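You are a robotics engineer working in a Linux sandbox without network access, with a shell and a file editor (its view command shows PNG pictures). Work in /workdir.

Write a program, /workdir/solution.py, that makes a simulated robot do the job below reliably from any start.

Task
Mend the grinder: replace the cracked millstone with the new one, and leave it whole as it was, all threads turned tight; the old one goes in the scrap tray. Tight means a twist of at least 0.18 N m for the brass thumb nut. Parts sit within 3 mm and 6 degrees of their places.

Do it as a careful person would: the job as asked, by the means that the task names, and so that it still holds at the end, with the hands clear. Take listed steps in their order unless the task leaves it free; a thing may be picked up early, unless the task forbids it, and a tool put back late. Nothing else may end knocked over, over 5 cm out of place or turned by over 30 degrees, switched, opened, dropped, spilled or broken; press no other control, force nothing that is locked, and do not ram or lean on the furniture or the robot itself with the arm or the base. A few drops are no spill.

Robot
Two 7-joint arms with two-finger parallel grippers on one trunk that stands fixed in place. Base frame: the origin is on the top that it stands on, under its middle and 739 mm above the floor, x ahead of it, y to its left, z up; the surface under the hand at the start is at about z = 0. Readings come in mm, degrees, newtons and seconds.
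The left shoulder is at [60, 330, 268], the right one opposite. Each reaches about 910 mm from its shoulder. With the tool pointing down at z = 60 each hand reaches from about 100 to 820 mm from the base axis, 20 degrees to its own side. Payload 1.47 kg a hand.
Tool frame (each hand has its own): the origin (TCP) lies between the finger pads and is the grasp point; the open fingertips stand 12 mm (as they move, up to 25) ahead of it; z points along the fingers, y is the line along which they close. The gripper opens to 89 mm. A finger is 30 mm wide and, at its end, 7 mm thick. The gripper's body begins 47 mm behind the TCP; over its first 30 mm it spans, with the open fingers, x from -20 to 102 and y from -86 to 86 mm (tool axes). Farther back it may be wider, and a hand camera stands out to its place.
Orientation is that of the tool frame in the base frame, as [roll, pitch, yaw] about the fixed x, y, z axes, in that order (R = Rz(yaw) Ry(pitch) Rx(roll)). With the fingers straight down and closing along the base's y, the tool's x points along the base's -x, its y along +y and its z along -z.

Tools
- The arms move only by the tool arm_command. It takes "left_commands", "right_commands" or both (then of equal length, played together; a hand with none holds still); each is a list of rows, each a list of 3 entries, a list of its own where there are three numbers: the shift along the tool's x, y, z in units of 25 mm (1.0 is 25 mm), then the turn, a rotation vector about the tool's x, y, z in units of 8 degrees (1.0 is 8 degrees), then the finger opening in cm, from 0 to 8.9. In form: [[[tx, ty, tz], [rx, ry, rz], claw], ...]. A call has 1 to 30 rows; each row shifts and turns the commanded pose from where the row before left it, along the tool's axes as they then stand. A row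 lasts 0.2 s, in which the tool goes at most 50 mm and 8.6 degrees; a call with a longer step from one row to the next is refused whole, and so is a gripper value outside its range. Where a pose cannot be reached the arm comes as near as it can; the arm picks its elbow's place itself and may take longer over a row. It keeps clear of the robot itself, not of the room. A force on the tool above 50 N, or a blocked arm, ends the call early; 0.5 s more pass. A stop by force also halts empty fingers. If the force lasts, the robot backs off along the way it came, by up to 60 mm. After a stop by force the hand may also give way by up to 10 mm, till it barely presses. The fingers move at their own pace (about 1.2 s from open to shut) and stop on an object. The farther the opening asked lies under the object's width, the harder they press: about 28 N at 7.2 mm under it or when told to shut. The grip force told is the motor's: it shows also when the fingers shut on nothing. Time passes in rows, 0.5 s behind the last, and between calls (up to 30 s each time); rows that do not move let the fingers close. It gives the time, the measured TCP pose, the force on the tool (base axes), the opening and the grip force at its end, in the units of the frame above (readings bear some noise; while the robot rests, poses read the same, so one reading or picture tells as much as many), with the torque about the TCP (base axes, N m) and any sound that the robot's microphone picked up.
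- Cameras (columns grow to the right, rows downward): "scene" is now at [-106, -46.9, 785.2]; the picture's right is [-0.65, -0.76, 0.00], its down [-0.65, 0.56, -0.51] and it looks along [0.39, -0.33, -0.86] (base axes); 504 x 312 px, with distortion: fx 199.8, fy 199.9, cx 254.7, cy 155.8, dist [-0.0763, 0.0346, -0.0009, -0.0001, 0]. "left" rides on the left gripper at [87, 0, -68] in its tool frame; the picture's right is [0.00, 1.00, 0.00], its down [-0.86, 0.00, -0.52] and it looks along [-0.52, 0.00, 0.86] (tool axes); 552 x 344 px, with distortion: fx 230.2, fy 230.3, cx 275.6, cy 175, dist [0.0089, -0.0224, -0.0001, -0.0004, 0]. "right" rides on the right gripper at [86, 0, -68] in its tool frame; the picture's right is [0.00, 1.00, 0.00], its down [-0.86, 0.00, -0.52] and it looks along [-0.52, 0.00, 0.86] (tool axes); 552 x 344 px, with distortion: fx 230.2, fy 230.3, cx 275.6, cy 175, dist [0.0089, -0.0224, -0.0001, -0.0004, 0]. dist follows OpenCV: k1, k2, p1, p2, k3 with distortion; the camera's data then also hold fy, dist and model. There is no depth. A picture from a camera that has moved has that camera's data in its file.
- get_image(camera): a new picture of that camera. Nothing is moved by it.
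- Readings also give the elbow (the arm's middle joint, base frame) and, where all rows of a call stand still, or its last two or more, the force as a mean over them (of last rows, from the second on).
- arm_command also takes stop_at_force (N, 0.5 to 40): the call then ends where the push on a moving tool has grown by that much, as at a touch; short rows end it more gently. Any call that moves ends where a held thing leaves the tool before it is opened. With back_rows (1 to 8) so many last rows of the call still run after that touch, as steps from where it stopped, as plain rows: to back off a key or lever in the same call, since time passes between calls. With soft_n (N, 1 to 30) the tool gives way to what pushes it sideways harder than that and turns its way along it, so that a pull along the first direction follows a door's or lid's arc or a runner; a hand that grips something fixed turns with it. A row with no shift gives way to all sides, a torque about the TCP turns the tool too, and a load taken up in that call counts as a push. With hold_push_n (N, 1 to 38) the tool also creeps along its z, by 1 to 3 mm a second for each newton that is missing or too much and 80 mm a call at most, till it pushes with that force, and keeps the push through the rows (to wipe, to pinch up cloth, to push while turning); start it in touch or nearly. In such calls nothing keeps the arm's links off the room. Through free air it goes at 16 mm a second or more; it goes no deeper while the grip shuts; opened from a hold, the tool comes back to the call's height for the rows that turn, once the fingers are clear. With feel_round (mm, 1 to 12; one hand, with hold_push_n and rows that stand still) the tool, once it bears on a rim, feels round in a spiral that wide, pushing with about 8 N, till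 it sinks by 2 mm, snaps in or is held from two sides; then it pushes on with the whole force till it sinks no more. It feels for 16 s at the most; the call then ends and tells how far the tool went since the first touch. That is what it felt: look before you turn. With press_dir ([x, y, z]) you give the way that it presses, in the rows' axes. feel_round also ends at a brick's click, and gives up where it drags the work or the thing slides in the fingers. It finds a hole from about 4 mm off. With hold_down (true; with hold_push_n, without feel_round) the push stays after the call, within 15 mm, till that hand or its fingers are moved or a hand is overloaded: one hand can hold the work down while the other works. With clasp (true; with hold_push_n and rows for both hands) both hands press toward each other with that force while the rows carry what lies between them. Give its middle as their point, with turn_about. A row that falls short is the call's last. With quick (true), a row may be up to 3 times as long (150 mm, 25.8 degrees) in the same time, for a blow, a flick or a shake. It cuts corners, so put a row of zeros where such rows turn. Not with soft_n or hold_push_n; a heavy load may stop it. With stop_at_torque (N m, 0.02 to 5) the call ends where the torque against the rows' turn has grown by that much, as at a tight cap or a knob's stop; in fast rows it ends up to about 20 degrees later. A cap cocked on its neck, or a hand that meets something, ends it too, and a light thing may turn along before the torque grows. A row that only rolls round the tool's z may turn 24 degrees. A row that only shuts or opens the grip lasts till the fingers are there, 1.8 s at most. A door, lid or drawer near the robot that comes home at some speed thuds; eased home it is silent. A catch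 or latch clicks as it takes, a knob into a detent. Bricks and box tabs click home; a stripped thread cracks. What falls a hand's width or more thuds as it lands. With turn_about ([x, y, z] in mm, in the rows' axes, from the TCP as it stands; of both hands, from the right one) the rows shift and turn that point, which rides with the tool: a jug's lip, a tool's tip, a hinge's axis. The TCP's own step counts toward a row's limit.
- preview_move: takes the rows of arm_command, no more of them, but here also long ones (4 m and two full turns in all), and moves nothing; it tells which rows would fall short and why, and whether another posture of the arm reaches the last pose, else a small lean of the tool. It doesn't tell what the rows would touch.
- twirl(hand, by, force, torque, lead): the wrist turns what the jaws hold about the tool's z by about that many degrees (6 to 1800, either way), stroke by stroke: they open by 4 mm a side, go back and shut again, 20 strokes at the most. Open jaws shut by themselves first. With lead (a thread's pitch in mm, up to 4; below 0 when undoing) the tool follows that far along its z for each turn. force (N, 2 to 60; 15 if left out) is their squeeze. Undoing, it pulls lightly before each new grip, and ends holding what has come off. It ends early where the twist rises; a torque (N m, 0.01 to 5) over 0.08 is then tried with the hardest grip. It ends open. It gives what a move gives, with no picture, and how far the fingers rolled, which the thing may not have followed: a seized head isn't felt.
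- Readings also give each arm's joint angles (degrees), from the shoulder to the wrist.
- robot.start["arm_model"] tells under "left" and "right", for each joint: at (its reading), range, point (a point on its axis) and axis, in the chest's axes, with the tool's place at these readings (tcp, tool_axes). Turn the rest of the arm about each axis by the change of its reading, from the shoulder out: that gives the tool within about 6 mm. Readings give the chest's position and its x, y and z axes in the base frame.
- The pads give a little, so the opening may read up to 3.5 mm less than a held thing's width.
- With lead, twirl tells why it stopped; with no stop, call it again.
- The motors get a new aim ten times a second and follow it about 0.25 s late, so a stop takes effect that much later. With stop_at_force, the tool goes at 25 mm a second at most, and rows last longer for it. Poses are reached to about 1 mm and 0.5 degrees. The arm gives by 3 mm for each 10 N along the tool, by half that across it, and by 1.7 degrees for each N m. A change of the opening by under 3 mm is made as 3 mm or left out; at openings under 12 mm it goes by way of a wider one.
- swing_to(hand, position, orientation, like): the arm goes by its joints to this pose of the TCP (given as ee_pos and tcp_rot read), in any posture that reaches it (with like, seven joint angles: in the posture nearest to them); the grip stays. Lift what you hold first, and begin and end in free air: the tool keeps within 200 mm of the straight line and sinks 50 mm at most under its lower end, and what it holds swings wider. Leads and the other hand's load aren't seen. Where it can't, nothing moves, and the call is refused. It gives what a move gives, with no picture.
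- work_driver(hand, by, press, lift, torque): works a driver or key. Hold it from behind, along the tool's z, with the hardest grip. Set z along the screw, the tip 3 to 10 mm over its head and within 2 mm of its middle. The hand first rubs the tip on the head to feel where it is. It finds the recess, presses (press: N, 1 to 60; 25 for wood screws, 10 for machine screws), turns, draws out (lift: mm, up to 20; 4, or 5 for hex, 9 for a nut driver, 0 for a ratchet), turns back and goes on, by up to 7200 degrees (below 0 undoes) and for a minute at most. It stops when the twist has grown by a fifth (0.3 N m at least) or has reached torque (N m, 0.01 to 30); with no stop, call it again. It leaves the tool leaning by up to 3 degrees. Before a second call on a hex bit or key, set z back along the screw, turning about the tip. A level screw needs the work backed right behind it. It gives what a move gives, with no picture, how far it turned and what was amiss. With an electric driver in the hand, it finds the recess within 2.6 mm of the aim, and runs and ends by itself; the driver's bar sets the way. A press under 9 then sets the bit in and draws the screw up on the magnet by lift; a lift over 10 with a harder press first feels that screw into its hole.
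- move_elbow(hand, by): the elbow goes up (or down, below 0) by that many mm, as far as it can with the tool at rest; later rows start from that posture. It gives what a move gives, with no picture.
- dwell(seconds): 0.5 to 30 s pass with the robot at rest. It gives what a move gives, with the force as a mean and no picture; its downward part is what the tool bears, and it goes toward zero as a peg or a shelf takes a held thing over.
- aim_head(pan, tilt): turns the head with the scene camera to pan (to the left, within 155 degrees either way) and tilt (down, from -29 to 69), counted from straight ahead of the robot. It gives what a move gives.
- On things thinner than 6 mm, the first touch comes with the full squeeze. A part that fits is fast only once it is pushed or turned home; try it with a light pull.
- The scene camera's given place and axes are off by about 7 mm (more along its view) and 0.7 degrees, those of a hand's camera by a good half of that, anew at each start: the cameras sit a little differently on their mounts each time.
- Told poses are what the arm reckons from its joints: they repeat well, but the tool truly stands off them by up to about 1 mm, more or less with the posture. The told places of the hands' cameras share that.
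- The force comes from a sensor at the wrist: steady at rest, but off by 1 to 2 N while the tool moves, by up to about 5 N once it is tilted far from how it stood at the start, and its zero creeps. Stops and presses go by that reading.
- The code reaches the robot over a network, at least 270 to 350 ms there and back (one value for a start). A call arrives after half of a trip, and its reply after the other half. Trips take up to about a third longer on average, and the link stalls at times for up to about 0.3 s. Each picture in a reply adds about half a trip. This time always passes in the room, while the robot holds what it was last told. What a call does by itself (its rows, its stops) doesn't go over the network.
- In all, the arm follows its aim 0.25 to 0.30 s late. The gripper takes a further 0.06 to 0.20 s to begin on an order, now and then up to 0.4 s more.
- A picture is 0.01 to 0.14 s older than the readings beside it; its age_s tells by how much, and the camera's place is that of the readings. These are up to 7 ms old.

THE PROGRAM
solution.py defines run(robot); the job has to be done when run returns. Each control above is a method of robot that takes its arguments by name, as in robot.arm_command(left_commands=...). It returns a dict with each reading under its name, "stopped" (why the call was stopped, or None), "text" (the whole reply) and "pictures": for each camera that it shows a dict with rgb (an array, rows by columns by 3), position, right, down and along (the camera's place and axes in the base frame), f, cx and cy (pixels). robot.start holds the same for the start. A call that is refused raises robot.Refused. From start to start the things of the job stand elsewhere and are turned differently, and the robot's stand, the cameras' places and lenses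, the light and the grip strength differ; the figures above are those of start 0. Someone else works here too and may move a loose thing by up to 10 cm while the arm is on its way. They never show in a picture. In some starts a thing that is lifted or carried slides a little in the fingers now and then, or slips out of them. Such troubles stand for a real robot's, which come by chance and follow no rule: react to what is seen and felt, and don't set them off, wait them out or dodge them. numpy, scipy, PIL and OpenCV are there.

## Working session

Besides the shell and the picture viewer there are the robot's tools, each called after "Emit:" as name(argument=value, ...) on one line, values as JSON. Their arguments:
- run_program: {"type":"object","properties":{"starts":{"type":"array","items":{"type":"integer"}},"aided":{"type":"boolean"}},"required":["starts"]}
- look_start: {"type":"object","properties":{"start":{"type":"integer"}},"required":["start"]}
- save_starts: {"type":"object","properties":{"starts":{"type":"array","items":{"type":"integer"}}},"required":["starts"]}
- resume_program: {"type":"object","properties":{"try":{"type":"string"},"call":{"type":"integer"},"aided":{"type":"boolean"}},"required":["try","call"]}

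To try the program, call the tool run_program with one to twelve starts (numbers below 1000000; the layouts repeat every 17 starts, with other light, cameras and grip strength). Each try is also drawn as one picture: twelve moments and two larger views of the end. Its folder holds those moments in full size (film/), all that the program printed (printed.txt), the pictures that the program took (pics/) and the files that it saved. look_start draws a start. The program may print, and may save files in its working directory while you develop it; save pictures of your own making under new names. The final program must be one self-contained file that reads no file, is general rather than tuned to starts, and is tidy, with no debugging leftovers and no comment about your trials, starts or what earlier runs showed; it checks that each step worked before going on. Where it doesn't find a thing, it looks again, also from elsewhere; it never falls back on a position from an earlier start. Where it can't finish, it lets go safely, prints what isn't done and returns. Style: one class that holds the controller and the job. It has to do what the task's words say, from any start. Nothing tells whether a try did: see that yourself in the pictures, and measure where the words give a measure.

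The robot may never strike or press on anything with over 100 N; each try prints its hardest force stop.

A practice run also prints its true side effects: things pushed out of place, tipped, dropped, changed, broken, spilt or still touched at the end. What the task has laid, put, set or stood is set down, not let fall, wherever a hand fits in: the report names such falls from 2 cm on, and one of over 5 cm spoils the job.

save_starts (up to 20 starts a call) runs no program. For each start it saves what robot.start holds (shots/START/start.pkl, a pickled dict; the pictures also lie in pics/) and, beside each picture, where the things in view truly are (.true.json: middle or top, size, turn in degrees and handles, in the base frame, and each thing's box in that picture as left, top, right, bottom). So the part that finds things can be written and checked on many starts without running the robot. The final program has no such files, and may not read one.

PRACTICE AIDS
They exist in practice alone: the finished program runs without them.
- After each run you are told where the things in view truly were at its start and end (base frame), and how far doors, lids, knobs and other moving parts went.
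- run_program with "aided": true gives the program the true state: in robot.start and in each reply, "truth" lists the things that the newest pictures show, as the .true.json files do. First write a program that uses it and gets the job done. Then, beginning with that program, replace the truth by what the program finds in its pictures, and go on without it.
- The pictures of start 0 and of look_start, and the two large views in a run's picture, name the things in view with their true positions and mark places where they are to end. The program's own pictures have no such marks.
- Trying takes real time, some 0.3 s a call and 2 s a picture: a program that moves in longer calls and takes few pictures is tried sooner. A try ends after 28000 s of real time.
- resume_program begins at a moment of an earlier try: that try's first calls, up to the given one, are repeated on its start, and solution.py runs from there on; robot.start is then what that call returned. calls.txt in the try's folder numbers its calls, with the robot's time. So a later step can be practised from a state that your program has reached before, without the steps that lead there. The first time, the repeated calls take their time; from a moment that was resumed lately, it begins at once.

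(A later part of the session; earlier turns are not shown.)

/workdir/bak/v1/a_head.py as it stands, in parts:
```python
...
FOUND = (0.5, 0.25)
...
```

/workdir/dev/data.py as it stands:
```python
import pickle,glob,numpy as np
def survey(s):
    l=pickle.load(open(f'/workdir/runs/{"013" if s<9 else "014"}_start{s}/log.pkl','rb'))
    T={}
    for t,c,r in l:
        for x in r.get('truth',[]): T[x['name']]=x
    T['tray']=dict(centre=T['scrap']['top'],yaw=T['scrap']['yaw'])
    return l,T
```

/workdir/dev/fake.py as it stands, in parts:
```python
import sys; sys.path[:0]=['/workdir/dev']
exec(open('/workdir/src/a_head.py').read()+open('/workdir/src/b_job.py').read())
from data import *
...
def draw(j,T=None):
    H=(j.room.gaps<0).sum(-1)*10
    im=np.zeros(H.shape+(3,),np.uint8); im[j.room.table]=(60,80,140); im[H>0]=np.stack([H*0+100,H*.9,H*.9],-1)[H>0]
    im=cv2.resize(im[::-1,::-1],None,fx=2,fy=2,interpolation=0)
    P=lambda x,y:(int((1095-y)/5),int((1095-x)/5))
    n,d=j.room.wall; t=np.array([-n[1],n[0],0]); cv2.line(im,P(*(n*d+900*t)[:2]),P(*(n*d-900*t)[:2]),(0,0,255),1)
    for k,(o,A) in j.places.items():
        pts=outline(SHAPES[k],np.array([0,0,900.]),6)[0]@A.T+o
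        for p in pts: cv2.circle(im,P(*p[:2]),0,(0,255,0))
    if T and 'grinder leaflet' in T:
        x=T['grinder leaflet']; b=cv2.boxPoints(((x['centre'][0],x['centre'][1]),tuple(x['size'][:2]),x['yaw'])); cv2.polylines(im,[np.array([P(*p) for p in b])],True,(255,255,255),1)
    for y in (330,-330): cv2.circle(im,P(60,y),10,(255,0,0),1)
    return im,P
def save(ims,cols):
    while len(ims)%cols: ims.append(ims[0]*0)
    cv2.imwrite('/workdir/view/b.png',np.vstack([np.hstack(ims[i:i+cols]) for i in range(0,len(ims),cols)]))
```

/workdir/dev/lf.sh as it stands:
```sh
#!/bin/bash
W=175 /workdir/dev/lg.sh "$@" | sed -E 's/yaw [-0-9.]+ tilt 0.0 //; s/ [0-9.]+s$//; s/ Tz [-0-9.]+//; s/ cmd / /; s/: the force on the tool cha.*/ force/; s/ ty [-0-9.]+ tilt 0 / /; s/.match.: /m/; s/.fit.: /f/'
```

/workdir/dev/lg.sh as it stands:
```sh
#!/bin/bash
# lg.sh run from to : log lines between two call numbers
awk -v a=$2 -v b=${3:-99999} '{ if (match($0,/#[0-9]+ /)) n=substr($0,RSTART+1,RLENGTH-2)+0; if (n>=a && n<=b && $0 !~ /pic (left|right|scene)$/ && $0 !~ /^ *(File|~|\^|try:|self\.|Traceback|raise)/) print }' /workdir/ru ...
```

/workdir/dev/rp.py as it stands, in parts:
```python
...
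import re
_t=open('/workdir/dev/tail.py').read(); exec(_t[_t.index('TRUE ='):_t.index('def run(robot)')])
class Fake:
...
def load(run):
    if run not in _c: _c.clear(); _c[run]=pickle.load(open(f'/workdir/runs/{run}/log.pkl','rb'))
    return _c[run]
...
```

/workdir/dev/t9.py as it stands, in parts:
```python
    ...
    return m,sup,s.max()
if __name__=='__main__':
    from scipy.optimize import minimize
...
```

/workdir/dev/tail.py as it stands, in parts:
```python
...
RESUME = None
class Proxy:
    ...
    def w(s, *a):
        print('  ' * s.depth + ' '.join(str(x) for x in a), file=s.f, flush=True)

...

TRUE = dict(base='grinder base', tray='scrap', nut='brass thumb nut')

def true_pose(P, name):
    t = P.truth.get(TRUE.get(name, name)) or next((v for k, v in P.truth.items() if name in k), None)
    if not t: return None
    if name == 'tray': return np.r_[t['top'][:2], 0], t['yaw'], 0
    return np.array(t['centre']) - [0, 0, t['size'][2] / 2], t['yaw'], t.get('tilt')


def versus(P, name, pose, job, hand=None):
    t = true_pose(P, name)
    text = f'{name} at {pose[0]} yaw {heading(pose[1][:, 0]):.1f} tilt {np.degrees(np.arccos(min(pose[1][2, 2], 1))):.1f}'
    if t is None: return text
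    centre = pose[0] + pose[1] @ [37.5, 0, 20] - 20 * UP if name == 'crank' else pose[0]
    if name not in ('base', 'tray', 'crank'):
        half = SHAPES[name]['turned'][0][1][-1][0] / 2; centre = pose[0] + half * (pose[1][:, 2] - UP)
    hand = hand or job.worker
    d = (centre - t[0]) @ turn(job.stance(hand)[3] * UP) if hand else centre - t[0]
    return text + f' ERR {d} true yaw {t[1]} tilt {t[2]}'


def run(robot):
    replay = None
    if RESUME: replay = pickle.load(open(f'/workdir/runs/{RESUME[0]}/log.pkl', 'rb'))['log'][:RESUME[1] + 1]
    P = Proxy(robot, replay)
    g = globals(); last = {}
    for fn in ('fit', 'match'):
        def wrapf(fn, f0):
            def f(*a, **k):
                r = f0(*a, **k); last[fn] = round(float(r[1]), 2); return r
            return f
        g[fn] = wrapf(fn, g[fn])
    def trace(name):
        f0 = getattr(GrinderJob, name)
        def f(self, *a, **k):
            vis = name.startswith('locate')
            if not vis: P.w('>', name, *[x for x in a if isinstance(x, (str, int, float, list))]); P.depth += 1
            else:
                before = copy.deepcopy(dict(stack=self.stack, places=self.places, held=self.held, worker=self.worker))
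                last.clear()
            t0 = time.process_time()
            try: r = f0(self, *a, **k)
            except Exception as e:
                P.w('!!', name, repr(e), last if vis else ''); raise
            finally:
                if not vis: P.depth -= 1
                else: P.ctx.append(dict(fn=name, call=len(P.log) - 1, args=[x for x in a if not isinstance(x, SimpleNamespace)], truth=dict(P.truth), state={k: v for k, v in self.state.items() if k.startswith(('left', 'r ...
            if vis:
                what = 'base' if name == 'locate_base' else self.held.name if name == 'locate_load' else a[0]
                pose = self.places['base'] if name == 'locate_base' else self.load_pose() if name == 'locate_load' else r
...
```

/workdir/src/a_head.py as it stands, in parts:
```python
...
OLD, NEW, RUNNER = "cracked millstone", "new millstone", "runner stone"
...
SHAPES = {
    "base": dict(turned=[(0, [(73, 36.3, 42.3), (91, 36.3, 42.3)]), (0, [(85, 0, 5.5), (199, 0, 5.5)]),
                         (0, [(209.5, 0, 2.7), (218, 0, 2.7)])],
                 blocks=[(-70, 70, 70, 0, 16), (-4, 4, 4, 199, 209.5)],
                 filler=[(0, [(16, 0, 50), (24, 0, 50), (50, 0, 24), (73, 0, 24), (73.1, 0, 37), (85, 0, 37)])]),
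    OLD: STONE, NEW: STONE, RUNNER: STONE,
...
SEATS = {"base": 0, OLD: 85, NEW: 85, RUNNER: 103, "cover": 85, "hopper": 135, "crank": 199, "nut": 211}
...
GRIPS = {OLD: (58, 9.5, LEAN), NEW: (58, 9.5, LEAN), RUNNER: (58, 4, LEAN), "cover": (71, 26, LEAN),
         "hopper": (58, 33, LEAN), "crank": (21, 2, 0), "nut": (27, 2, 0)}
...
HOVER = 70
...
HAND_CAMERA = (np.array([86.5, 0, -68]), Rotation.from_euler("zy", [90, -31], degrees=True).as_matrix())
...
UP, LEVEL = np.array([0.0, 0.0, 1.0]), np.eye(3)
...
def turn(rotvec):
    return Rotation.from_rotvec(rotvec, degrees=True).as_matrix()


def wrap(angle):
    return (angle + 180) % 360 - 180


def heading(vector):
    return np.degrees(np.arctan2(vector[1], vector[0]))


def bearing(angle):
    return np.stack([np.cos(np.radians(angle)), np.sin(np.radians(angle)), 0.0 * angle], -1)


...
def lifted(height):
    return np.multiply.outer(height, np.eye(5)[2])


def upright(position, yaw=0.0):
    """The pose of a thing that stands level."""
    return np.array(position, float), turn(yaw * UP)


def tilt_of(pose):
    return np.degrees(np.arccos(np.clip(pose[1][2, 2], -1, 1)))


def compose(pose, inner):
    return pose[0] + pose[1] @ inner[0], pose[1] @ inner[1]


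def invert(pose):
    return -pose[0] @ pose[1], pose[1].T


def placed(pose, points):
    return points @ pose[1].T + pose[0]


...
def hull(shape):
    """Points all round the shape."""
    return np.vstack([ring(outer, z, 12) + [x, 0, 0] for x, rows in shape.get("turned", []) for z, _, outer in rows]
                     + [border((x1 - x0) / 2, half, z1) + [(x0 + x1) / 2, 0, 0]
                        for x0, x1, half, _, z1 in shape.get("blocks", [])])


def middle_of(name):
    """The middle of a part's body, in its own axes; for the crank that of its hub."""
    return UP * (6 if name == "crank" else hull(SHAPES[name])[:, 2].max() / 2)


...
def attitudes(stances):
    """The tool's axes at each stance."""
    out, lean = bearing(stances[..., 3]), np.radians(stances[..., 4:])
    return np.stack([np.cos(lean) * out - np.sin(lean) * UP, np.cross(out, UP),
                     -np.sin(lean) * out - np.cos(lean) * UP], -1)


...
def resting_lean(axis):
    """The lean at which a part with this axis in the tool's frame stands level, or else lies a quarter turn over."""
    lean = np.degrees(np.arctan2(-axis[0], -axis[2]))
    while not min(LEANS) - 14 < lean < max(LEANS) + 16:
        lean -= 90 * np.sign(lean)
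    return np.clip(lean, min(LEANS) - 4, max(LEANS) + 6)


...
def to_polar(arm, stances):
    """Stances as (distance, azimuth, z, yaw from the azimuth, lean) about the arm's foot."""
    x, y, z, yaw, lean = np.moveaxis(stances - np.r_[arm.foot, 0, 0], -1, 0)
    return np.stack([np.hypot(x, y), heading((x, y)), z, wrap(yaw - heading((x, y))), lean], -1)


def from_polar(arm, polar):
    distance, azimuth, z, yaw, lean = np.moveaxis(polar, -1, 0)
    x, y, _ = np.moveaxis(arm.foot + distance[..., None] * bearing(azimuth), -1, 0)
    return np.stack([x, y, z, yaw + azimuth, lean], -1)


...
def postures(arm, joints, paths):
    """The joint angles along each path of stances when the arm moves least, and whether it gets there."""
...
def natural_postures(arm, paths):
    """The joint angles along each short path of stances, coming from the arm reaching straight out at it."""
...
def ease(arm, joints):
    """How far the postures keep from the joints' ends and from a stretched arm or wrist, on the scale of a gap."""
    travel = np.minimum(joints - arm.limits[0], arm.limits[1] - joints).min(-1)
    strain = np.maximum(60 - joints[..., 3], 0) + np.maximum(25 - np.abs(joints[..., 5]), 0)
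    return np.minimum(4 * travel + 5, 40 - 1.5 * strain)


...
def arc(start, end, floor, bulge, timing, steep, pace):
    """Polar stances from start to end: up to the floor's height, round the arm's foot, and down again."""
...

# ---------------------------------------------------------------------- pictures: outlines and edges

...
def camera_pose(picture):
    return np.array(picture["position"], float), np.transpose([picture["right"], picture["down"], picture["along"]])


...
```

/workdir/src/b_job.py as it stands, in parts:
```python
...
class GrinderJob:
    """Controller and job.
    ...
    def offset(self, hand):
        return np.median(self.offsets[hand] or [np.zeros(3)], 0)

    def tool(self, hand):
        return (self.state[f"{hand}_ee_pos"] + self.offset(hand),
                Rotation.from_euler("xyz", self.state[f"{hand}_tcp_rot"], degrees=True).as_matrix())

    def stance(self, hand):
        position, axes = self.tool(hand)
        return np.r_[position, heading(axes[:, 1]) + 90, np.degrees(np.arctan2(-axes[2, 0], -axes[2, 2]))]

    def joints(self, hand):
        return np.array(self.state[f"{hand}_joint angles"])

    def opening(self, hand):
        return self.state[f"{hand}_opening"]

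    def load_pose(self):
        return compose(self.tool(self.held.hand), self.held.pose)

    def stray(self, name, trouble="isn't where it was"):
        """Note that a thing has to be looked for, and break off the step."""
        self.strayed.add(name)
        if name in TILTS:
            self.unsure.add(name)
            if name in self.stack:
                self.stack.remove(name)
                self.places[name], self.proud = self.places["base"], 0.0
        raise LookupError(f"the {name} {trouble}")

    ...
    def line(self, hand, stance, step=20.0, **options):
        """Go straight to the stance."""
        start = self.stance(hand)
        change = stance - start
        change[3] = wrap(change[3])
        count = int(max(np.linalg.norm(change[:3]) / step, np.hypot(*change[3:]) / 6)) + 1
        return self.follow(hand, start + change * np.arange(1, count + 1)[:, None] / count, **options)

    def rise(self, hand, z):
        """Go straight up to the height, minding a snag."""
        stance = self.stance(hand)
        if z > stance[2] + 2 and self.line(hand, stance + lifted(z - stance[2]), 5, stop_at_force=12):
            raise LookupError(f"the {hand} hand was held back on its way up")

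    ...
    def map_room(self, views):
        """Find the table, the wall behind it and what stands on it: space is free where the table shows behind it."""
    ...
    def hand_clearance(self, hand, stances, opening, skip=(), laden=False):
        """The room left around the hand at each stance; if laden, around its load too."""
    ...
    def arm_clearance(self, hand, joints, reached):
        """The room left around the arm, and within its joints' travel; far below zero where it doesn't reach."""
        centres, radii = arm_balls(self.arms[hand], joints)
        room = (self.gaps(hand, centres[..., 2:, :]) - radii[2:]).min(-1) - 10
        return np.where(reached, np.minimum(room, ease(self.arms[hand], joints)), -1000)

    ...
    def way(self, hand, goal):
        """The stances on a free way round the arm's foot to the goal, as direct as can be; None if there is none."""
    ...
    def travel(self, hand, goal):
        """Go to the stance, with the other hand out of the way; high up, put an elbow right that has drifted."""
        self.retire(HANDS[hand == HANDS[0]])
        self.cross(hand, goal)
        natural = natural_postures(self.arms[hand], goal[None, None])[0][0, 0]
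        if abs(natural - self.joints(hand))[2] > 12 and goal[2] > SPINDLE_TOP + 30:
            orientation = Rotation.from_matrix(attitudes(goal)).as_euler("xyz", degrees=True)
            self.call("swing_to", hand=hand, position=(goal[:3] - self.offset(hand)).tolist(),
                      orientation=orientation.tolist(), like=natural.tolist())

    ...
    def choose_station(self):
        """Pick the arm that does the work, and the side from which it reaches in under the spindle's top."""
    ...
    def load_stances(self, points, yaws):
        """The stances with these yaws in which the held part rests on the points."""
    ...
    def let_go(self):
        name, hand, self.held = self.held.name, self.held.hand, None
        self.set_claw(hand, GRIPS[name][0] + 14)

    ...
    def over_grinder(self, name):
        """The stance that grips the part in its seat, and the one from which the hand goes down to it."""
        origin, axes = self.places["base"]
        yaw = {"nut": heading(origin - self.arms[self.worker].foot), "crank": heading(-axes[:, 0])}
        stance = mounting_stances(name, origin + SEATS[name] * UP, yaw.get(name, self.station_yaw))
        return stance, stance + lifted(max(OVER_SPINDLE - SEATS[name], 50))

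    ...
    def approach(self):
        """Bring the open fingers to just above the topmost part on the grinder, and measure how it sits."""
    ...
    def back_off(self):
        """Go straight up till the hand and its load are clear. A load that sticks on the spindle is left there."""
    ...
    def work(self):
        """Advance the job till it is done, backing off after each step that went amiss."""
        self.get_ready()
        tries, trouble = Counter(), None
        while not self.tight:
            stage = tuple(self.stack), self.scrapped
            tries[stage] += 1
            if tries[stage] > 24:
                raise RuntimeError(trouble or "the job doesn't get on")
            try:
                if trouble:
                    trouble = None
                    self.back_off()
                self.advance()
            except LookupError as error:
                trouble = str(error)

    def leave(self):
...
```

```bash
cd /workdir && python - <<'E'
s=open('src/b_job.py').read()
s=s.replace('''        tries, trouble = Counter(), None
        while not self.tight:
            stage = tuple(self.stack), self.scrapped
            tries[stage] += 1
            if tries[stage] > 24:
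                raise RuntimeError(trouble or "the job doesn't get on")
            try:
                if trouble:
                    trouble = None
                    self.back_off()
                self.advance()
            except LookupError as error:
                trouble = str(error)
''','''        tries, trouble = Counter(), "the job doesn't get on"
        while not self.tight:
            stage = tuple(self.stack), self.scrapped
            tries[stage] += 1
            if tries[stage] > 24:
                raise RuntimeError(trouble)
            try:
                self.advance()
            except LookupError as error:
                trouble = str(error)
                with suppress(LookupError):
                    self.back_off()
''')
open('src/b_job.py','w').write(s)
t=open('dev/tail.py').read()
t=t[:t.index('def versus')]+'''def versus(P, name, pose, job, hand=None):
    t = true_pose(P, name)
    text = f'{name} at {pose[0]} yaw {heading(pose[1][:, 0]):.1f} tilt {tilt_of(pose):.1f}'
    if t is None: return text
    centre = pose[0] + pose[1] @ [37.5, 0, 20] - 20 * UP if name == 'crank' else pose[0]
    if name not in ('base', 'tray', 'crank'):
        half = middle_of(name)[2]; centre = pose[0] + half * (pose[1][:, 2] - UP)
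    d = (centre - t[0]) @ turn(job.stance(hand or job.busy)[3] * UP)
    return text + f' ERR {d} true yaw {t[1]} tilt {t[2]}'


def snapshot(job):
    d = copy.deepcopy({k: v for k, v in vars(job).items() if k not in ('robot', 'room', 'arms', 'state')})
    d['state'] = {k: v for k, v in job.state.items() if k.startswith(('left', 'right'))}
    return d


def run(robot):
    replay = None
    if RESUME: replay = pickle.load(open(f'/workdir/runs/{RESUME[0]}/log.pkl', 'rb'))['log'][:RESUME[1] + 1]
    P = Proxy(robot, replay)
    g = globals(); last = {}
    for fn in ('fit', 'search'):
        def wrapf(fn, f0):
            def f(*a, **k):
                r = f0(*a, **k); last[fn[0]] = max(round(float(r[1]), 2), last.get(fn[0], 0)); return r
            return f
        g[fn] = wrapf(fn, g[fn])
    def trace(name):
        f0 = getattr(GrinderJob, name)
        def f(self, *a, **k):
            vis = name.startswith('locate') or name in ('find', 'calibrate')
            what = 'base' if name == 'locate_base' else self.held.name if name == 'locate_load' else self.stack[-1] if name == 'locate_top' else a[0] if vis else None
            if not vis: P.w('>', name, *[x for x in a if isinstance(x, (str, int, float, list))], self.held.name if self.held else self.stack[-1] if name == 'take_off' else ''); P.depth += 1
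            else: before = snapshot(self); last.clear()
            t0 = time.process_time()
            try: r = f0(self, *a, **k)
            except Exception as e:
                if not getattr(e, 'told', 0): P.w('!!', name, repr(e), last if vis else ''); P.notes.append(f'#{len(P.log) - 1} {e}'); e.told = 1
                raise
            finally:
                if not vis: P.depth -= 1
                else: P.ctx.append(dict(fn=name, what=what, call=len(P.log) - 1, args=[x for x in a if isinstance(x, (str, int, float))], truth=dict(P.truth), before=before, after=snapshot(self)))
            if name == 'calibrate': P.w('= mount', what, self.mounts[what][0][0], round(self.mounts[what][1], 2), last)
            elif name == 'find' and not r: P.w('= find', what, 'NOT FOUND', last)
            elif vis:
                pose = compose(a[0].tool, self.held.pose) if name == 'locate_load' else r if name == 'locate_top' else self.places[what]
                P.ctx[-1]['result'] = pose
                P.w('=', name, versus(P, what, pose, self), last, f'off {self.held.pose[0]} lean {resting_lean(self.held.pose[1][:, 2]):.1f}' if name == 'locate_load' else '', f'{time.process_time() - t0:.1f}s')
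            if name == 'choose_station': P.w('= station', self.worker, round(self.station_yaw))
            if name == 'choose_grip': P.w('= grip', r.hand, r.stance, round(r.room), round(r.merit))
            return r
        setattr(GrinderJob, name, f)
    for name in dir(GrinderJob):
        if name.startswith('locate') or name in TRACED: trace(name)
    job = GrinderJob(P); t0 = time.process_time(); P.notes = []
    if HOOK: HOOK(job, P)
    try: job.run()
    except Exception:
        P.w(traceback.format_exc()); print(traceback.format_exc()[-300:])
    finally:
        pickle.dump(dict(log=P.log, ctx=P.ctx), open('log.pkl', 'wb'))
        print('calls', len(P.log), 'time', P.t, 'cpu', round(time.process_time() - t0), 'tight', job.tight, '|'.join(P.notes)[:330])


HOOK = None
TRACED = 'find calibrate seek back_off abandon_load inspect choose_station choose_grip take_off park scrap pick put_on set_down unscrew screw_down feel_in regain leave approach'.split()
'''
open('dev/tail.py','w').write(t)
E
cat > dev/build.sh <<'E'
#!/bin/bash
# build.sh [dev [try call]]   (env HOOK=file appends a dev hook)
cd /workdir
cat src/a_head.py src/b_job.py > solution.py
if [ "$1" = dev ]; then cat dev/tail.py $HOOK >> solution.py; [ -n "$2" ] && sed -i "s/^RESUME = None/RESUME = ('$2', $3)/" solution.py; fi
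python -c "import ast;ast.parse(open('solution.py').read())"
E
cat > dev/sim.py <<'E'
"""Offline kinematic dry run of the whole job: real survey pictures, perfect vision, no physics."""
import sys,time; sys.path[:0]=['/workdir/dev']
exec(open('/workdir/src/a_head.py').read()+open('/workdir/src/b_job.py').read())
from data import *
np.set_printoptions(precision=1, suppress=True, linewidth=220)
class Fake:
    Refused=ValueError
    def __init__(s,start): s.start=start; s.next=None
    def get_image(s,camera): return s.next
def put(j,h,st,q=None):
    j.state[h+'_ee_pos']=st[:3]-j.offset(h); j.state[h+'_tcp_rot']=Rotation.from_matrix(attitudes(st)).as_euler('xyz',degrees=True)
    j.state[h+'_joint angles']=natural_postures(j.arms[h],st[None,None])[0][0,0] if q is None else q
def job_for(s,cls=GrinderJob):
    l,T=survey(s); r=Fake(l[0][2]); j=cls(r); V=[]
    for t,c,rep in l[1:]:
        if t!='survey': continue
        r.next=rep
        if c!='scene':
            p,R=compose(camera_pose(rep['pictures'][c]),invert(HAND_CAMERA))
            j.state[c+'_ee_pos']=p; j.state[c+'_tcp_rot']=Rotation.from_matrix(R).as_euler('xyz',degrees=True)
            st=j.stance(c); put(j,c,st); j.rests[c]=SimpleNamespace(stance=st,joints=j.joints(c))
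        V.append(GrinderJob.look(j,c))
    return j,V,T
class Dry(GrinderJob):
    def note(s,*a): s.out.append(' '.join(str(x) for x in a))
    def look(s,c): return SimpleNamespace(tints={},load=None)
    def follow(s,h,path,**o):
        s.busy=h; path=np.array(path); P=[s.stance(h)]
        for st in path:
            ch=np.r_[st[:3]-P[-1][:3],wrap(st[3:]-P[-1][3:])]; n=int(max(np.linalg.norm(ch[:3])/44,np.hypot(*ch[3:])/7))+1; P+=list(P[-1]+ch*np.arange(1,n+1)[:,None]/n)
        q,ok=postures(s.arms[h],s.joints(h),np.array(P[1:])[None]); put(s,h,P[-1],q[0,-1]); s.n+=len(P); s.state[h+'_opening']=s.claw[h] or s.opening(h)
        if not ok.all(): s.note('UNREACHED',h,P[-1])
        if q[0,:,3].min()<40: s.note('J4',round(q[0,:,3].min()))
    def rows(s,h,steps,**o): s.busy=h
    def call(s,c,**k):
        if c=='swing_to': put(s,k['hand'],s.stance(k['hand'])); s.note('swing')
    def close_on(s,name,h,pose):
        s.state[h+'_opening']=GRIPS[name][0]; GrinderJob.close_on(s,name,h,pose)
    def unscrew(s,st): s.close_on('nut',s.worker,upright(np.r_[st[:2],211]))
    def screw_down(s): s.approach(); s.tight=True
    def thread_holds(s): return True
    def locate(s,name,v,reach):
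        if name in s.moves and reach==6:
            s.true[name]=s.moves.pop(name)(s); s.note('MOVED',name[:4],s.true[name][0],round(tilt_of(s.true[name]))); s.stray(name)
        return s.places[name]
    def find(s,name,views): s.places[name]=s.true[name]; s.strayed.discard(name); return True
    def locate_base(s,v,h): pass
    def locate_load(s,v): pass
    def locate_top(s,v): s.proud=0; return s.places['base'][0]+SEATS[s.stack[-1]]*UP,s.places['base'][1]
    def feel_in(s,aim): s.follow(s.worker,[aim])
    def inspect(s):
        s.choose_station(); s.travel(s.worker,s.over_grinder('nut')[1]); s.inspected=True
        s.note(s.worker,round(wrap(s.station_yaw-heading(s.places['base'][0]-s.arms[s.worker].foot))))
    def set_down(s,point,yaw):
        name,h=s.held.name,s.held.hand; st=s.load_stances(point,yaw); s.travel(h,st+lifted(HOVER)); s.follow(h,[st]); o,A=s.load_pose()
        s.places[name]=(o,A) if A[2,2]<.98 else upright(np.r_[o[:2],point[2]],heading(A[:,0])); s.let_go(); s.rise(h,st[2]+HOVER); s.marks.append((point,yaw))
        if name==OLD or h!=s.worker or abs(st[4]-GRIPS[name][2])>1: s.note('set',name[:4],h[0],round(st[4]),'tray'*bool(point[2]))
    def choose_grip(s,name):
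        g=GrinderJob.choose_grip(s,name)
        if g.room<12 or g.hand!=s.worker or g.stance[4]!=GRIPS[name][2]: s.note('grip',name[:4],g.hand[0],g.stance[4],'room',round(g.room))
        return g
    def advance(s):
        try: GrinderJob.advance(s)
        except LookupError as e:
            if 'where it was' not in str(e): s.note('!!',e)
            raise
    def get_ready(s): pass
def draw(j,T=None):
    H=(j.room.gaps<0).sum(-1)*10
    im=np.zeros(H.shape+(3,),np.uint8); im[j.room.table]=(60,80,140); im[H>0]=np.stack([H*0+100,H*.9,H*.9],-1)[H>0]
    im=cv2.resize(im[::-1,::-1],None,fx=2,fy=2,interpolation=0)
    P=lambda x,y:(int((1095-y)/5),int((1095-x)/5))
    n,d=j.room.wall; t=np.array([-n[1],n[0],0]); cv2.line(im,P(*(n*d+900*t)[:2]),P(*(n*d-900*t)[:2]),(0,0,255),1)
    for k,pose in j.first.items():
        for p in placed(pose,hull(SHAPES[k])): cv2.circle(im,P(*p[:2]),0,(0,255,0))
    if T and 'grinder leaflet' in T:
        x=T['grinder leaflet']; b=cv2.boxPoints(((x['centre'][0],x['centre'][1]),tuple(x['size'][:2]),x['yaw'])); cv2.polylines(im,[np.array([P(*p) for p in b])],True,(255,255,255),1)
    for y in (330,-330): cv2.circle(im,P(60,y),10,(255,0,0),1)
    for p,y in j.marks+[(j.places['base'][0],j.station_yaw or 0)]: cv2.circle(im,P(*p[:2]),4,(255,255,0)); cv2.line(im,P(*p[:2]),P(*(p+80*bearing(y))[:2]),(255,255,0),1)
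    return im[40:-40,50:-30]
def save(ims,cols):
    while len(ims)%cols: ims.append(ims[0]*0)
    cv2.imwrite('/workdir/view/b.png',np.vstack([np.hstack(ims[i:i+cols]) for i in range(0,len(ims),cols)]))
def dry(s,moves=None,quiet=False):
    j,V,T=job_for(s,Dry); t0=time.time(); j.out=[]; j.marks=[]; j.n=0; j.moves=moves or {}; j.true={}
    for name,tn in (('base','grinder base'),('tray','tray'),(NEW,NEW)): j.places[name]=upright([*T[tn]['centre'][:2],0],T[tn]['yaw'])
    j.first=dict(j.places); j.map_room(V); j.run()
    print(s,'OK' if j.tight else 'FAIL','|'.join(j.out)[:700],'rows',j.n,f'{time.time()-t0:.0f}s',flush=True)
    return j,T
if __name__=='__main__':
    save([draw(*dry(s)) for s in [int(a) for a in sys.argv[1:]] or range(17)],4)
E
cd dev && timeout 550 python sim.py
```

```text
0 OK swing|right 0|set crac r 38 tray rows 1250 4s
1 OK left 30|swing|set crac l 38 tray rows 1307 4s
2 OK swing|right 0|set crac r 38 tray rows 1291 5s
3 OK swing|right 0|set crac r 38 tray rows 1354 8s
4 OK swing|right 0|set crac r 38 tray rows 1317 5s
Stopped, as the right hand didn't get where it should: there is no free way. Not done: the new millstone isn't on the grinder; the runner stone isn't on the grinder; the cover isn't on the grinder; the hopper isn't on the grinder; the crank isn't on the grinder; the nut isn't on the grinder.
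5 FAIL swing|right 0|set crac r 38 tray|grip new  r -52.0 room 1|set new  r -52 |!! the right hand didn't get where it should: there is no free way|!! the right hand didn't get where it should: there is no free way|!! the right hand didn't get where it should: there is no free way|!! the right hand didn't get where it should: there is no free way|!! the right hand didn't get where it should: there is no free way|!! the right hand didn't get where it should: there is no free way|!! the right hand didn't get where it should: there is no free way|!! the right hand didn't get where it should: there is no free way|!! the right hand didn't get where it should: there is no free way|!! the right hand didn' rows 915 96s
6 OK swing|right 0|set crac r 38 tray|grip new  r 38.0 room 10 rows 1241 4s
7 OK swing|right 0|set crac r 38 tray rows 1270 5s
8 OK swing|left 0|set crac l 38 tray rows 1332 5s
9 OK swing|right 0|set crac r 38 tray|grip new  r -52.0 room 20|set new  r -52 |!! the right hand didn't get where it should: there is no free way|!! the right hand didn't get where it should: there is no free way|!! the right hand didn't get where it should: there is no free way|!! the right hand didn't get where it should: there is no free way|!! the right hand didn't get where it should: there is no free way|!! the right hand didn't get where it should: there is no free way|swing rows 1436 34s
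10 OK swing|right 0|set crac r 38 tray|swing rows 1254 4s
11 OK left 30|swing|set crac l 38 tray rows 1315 4s
12 OK swing|left 30|swing|set crac l 38 tray|swing rows 1351 4s
13 OK swing|left 30|set crac l 38 tray|swing rows 1310 4s
14 OK swing|right 0|set crac r 38 tray|!! the right hand didn't get where it should: there is no free way|swing rows 1407 14s
15 OK swing|right 0|set crac r 38 tray rows 1242 5s
16 OK swing|left 30|set crac l 38 tray rows 1325 4s
```

View /workdir/view/b.png

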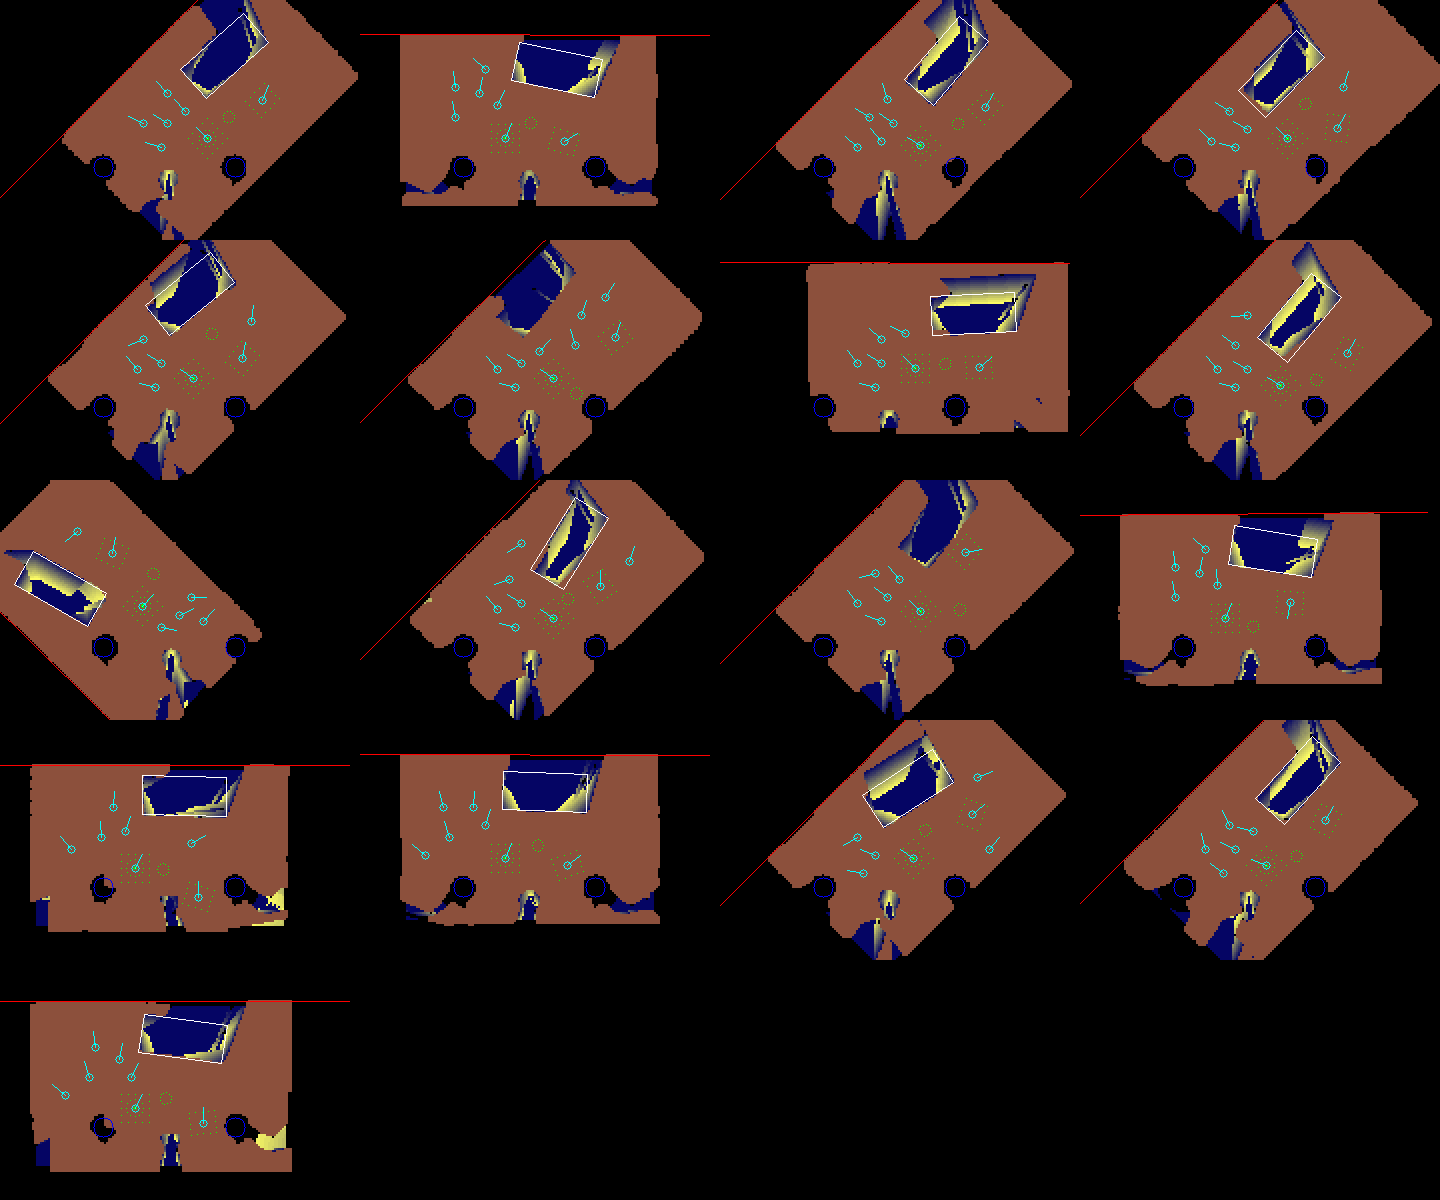

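```bash
cd /workdir && dev/lf.sh 018_start16 0 9999 | tail -22 | cut -c1-200; dev/lf.sh 018_start12 0 9999 | tail -5 | cut -c1-200
```

```text
 = locate_base base at [155.9 170.9 -0.3] ERR [1.3 0.2 -0.3] {m0.73, f0.61}
 #292 748s r n=26 saf=2 [155.5 171.6 240.3] [34.2 37.9 -0.2] F [-1.8 -2.1 0.9] op 56.1 STOP row 12  force
 #293 750s r n=25 saf=2 [157.9 171. 241.1] [34.1 37.1 -0.1] F [-1.3 -1.5 1.4] op 56.1 STOP row 9 : force
 #294 753s r n=25 saf=2 [156.8 172.1 241. ] [34.2 37.9 0.1] F [-1.5 -1.5 1.7] op 56.1 STOP row 9 : force
 #295 756s r n=25 saf=2 [156.1 170.3 240.3] [34.2 37.2 0.1] F [-1.7 -1.7 1.1] op 56.1 STOP row 10  force
 #296 758s r n=25 saf=2 [157. 171.6 240.9] [34.2 37.6 -0.2] F [-1.3 -1.4 1.4] op 56.1 STOP row 8 : force
 #297 761s r n=25 saf=2 [157. 169.7 240.7] [34.2 37.6 -0.2] F [-1.4 -1.2 1.2] op 56.1 STOP row 9 : force
 #298 764s r n=25 saf=2 [156.4 173.3 240.9] [34.1 37.6 0.6] F [-1.2 -1.5 1.8] op 56.1 STOP row 9 : force
 #299 766s r n=25 saf=2 [157.7 172.5 242.7] [34.1 37.7 -0.2] F [-1.6 -2. -0.4] op 56.1 STOP row 6 : force
 #300 768s r n=25 saf=2 [155.6 172.1 240.6] [34.6 37.4 0.2] F [-1.3 -2.2 1.3] op 56.1 STOP row 9 : force
 #301 773s r n=25 saf=2 [155.2 170.7 230. ] [34.1 37.5 -0.5] F [-1.4 -1.4 1.4] op 56.1 STOP row 20  force
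 #302 775s r n=20 saf=2 [155.2 170.9 232.7] [34.1 37.5 0.2] F [-3.3 -1.8 -0.4] op 56.1 STOP row 3 : force
 #303 776s r n=20 saf=2 [155.9 170. 232.5] [34. 37.6 0.2] F [-2.2 -2.2 0. ] op 56.1 STOP row 2 : force
 #304 777s r n=20 saf=2 [155.4 170.5 234.1] [34.1 37.5 0.2] F [-1.7 -1.6 -0.3] op 56.1 STOP row 2 : force
 #305 779s r n=20 saf=2 [156.3 169.7 238.5] [34.1 37.7 0.2] F [-3.1 -2.6 0.5] op 56.1 STOP row 4 : force
 !! put_on LookupError("the runner stone doesn't go into its seat") 
LookupError: the runner stone doesn't go into its seat

During handling of the above exception, another exception occurred:

RuntimeError: the runner stone doesn't go into its seat


During handling of the above exception, another exception occurred:

RuntimeError: the right hand finds no free way
```

```bash
cd /workdir/dev && cat > w1.py <<'E'
from sim import *
import sim
class Stop(Exception): pass
def cross(s,hand,goal):
    path=s.way(hand,goal)
    if path is None:
        arm=s.arms[hand]; a,b=to_polar(arm,np.array([s.stance(hand),goal])); print('NOWAY',hand,a,b,'q',s.joints(hand),'natural',natural_postures(arm,np.array([[s.stance(hand)],[goal]]))[0][:,0])
        for fl in (0,200,290):
            P=from_polar(arm,arc(a,b,fl,0,1,3,(40,6))); q,ok=postures(arm,s.joints(hand),P[None])
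            print(fl,'hand',s.hand_clearance(hand,P,78,(),bool(s.held)).round().astype(int),'\n arm',s.arm_clearance(hand,q,ok)[0].round().astype(int),'\n ease',ease(arm,q)[0].round().astype(int),q[0,-1])
        raise Stop
    s.follow(hand,path[1:])
Dry.cross=cross
for s in map(int,sys.argv[1:]):
    try: dry(s)
    except Stop: pass
E
python w1.py 5 9 14
```

```text
NOWAY right [546.   -4.8  97.9 -30.4 -52. ] [552.5  -5.2 105.4 -44.8  38. ] q [ 140.   -65.4 -111.2  121.7   53.7  -85.1  -55.3] natural [[ -30.9   18.3   33.3  131.4 -113.3   38.   134.4]
 [ -14.2   50.9   -0.9   63.6   21.6   97.6   31.7]]
0 hand [61 62 63 64 65 67 68 69 70 71 71 70 70 69 69 68 68] 
 arm [   29    40    40    40    40    40    40    36    23     8 -1000 -1000 -1000 -1000 -1000 -1000 -1000] 
 ease [ 29  40  40  40  40  40  40  36  23   8   5 -31  -6 -31  -6 -31  -6] [ 153.8  -97.2  -51.    29.7   92.   -91.  -116.6]
200 hand [ 61  94 121 124 126 124 124 132 134 134 142 143 143 152 152 155 155 155 155 155 131  99  68] 
 arm [   29    30    31    32    37    38    36    30    22    12 -1000 -1000 -1000 -1000 -1000 -1000 -1000 -1000 -1000 -1000 -1000 -1000 -1000] 
 ease [ 29  30  31  32  37  38  36  30  22  12   5   5   5 -18   5 -18   5 -18   5 -18   5 -18   5] [ 153.2  -85.9  -60.3   36.6  107.8  -91.  -117.8]
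290 hand [ 61  99 121 129 130 132 133 131 132 142 141 141 151 151 151 160 160 169 169 169 170 170 170 161 141 105  68] 
 arm [   29    30    31    32    31    29    27    22    13     5 -1000 -1000 -1000 -1000 -1000 -1000 -1000 -1000 -1000 -1000 -1000 -1000 -1000 -1000 -1000 -1000 -1000] 
 ease [ 29  30  31  32  31  29  27  22  13   5   5   5   5 -10 -25   1 -25   1 -25   1 -25   1 -25   1 -25 -29  -4] [ 143.9  -89.3  -51.1   30.9   96.4  -91.  -111.1]
NOWAY right [455.  -21.6  97.9  -0.  -52. ] [462.5 -21.6 105.4   1.6  38. ] q [  93.5  -52.2 -105.4  158.7   31.8  -65.   -57.2] natural [[-21.5  17.2  -0.1 162.9  -0.  -52.1   0. ]
 [-21.3  38.6   0.1  83.8  -0.8  95.6  -1. ]]
0 hand [61 62 63 64 66 67 68 69 70 71 71 70 70 69 69 68 68] 
 arm [   40    40    40    40    40    40    40    40    40    40    40    32     5 -1000 -1000 -1000 -1000] 
 ease [ 40  40  40  40  40  40  40  40  40  40  40  32   5   5   5 -16   5] [ 138.6  -74.7 -104.4   39.9  114.4  -91.  -153.8]
200 hand [ 61  94 128 139 139 133 133 134 137 137 133 133 128 128 132 132 129 129 129 124 117  99  68] 
 arm [   40    40    40    40    40    40    40    40    40    40    40    40    40    16 -1000 -1000 -1000 -1000 -1000 -1000 -1000 -1000 -1000] 
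 ease [ 40  40  40  40  40  40  40  40  40  40  40  40  40  16   5   5   5  -2 -28  -2 -28  -2 -28] [ 156.9  -91.9  -95.    14.8  102.5  -91.  -171. ]
290 hand [ 61  99 137 140 146 148 149 145 145 146 152 152 148 148 144 144 149 149 146 146 145 143 139 129 120 105  68] 
 arm [   40    40    40    40    40    40    40    40    40    40    40    40    40    23 -1000 -1000 -1000 -1000 -1000 -1000 -1000 -1000 -1000 -1000 -1000 -1000 -1000] 
 ease [ 40  40  40  40  40  40  40  40  40  40  40  40  40  23   5   5   5   4 -22   4 -22   4 -22   4 -22   4 -22] [ 156.9  -92.5 -102.    18.6  108.5  -91.  -171. ]
NOWAY right [249.7  55.6 262.9   0.   38. ] [561.1 -11.3 119.6 -48.7  38. ] q [ 68.  -11.2 -11.5 123.7  -1.1 105.2   1.9] natural [[ 55.6 -10.9   0.  123.8  -0.  105.2  -0. ]
 [-20.9  50.6  -1.   62.2  23.4  98.2  35.1]]
0 hand [ 36  30  34  16  -5 -15 -15 -17 -19 -20 -20 -21 -21 -26 -21 -15  -3  19  39  62  43] 
 arm [40 40 40 40 32 25 22 20 17 13  8  2 -5 -6  6 24 40 40 40 40 40] 
 ease [40 40 40 40 40 40 40 40 40 40 40 40 40 40 40 40 40 40 40 40 40] [ -1.5  56.9 -38.8  59.9  48.5 108.1  24.1]
200 hand [ 36  30  34  16  -5 -15 -15 -17 -19 -20 -20 -21 -21 -26 -21 -15  -1  21  50  88 120  93  68  43] 
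 arm [40 40 40 40 32 25 22 20 17 13  8  2 -5 -6  6 24 40 40 40 36 26 32 37 40] 
 ease [40 40 40 40 40 40 40 40 40 40 40 40 40 40 40 40 40 40 40 36 26 32 37 40] [ -1.4  57.  -39.2  59.8  48.8 108.2  24. ]
290 hand [ 36  58  55  45  16  -5 -15 -15 -15 -15 -15 -15 -15 -15 -11  -1  -1  21  50  78 111 149 141 132 108  74  43] 
 arm [   40    40    40    40    40    40    40    40    40    40    40    40    40    40    40    40    40    37    27    16     0 -1000     5    20    29    36    40] 
 ease [ 40  40  40  40  40  40  40  40  40  40  40  40  40  40  40  40  40  37  27  16   0 -12   5  20  29  36  40] [ -2.   56.5 -37.7  60.   47.7 107.7  24.4]
```

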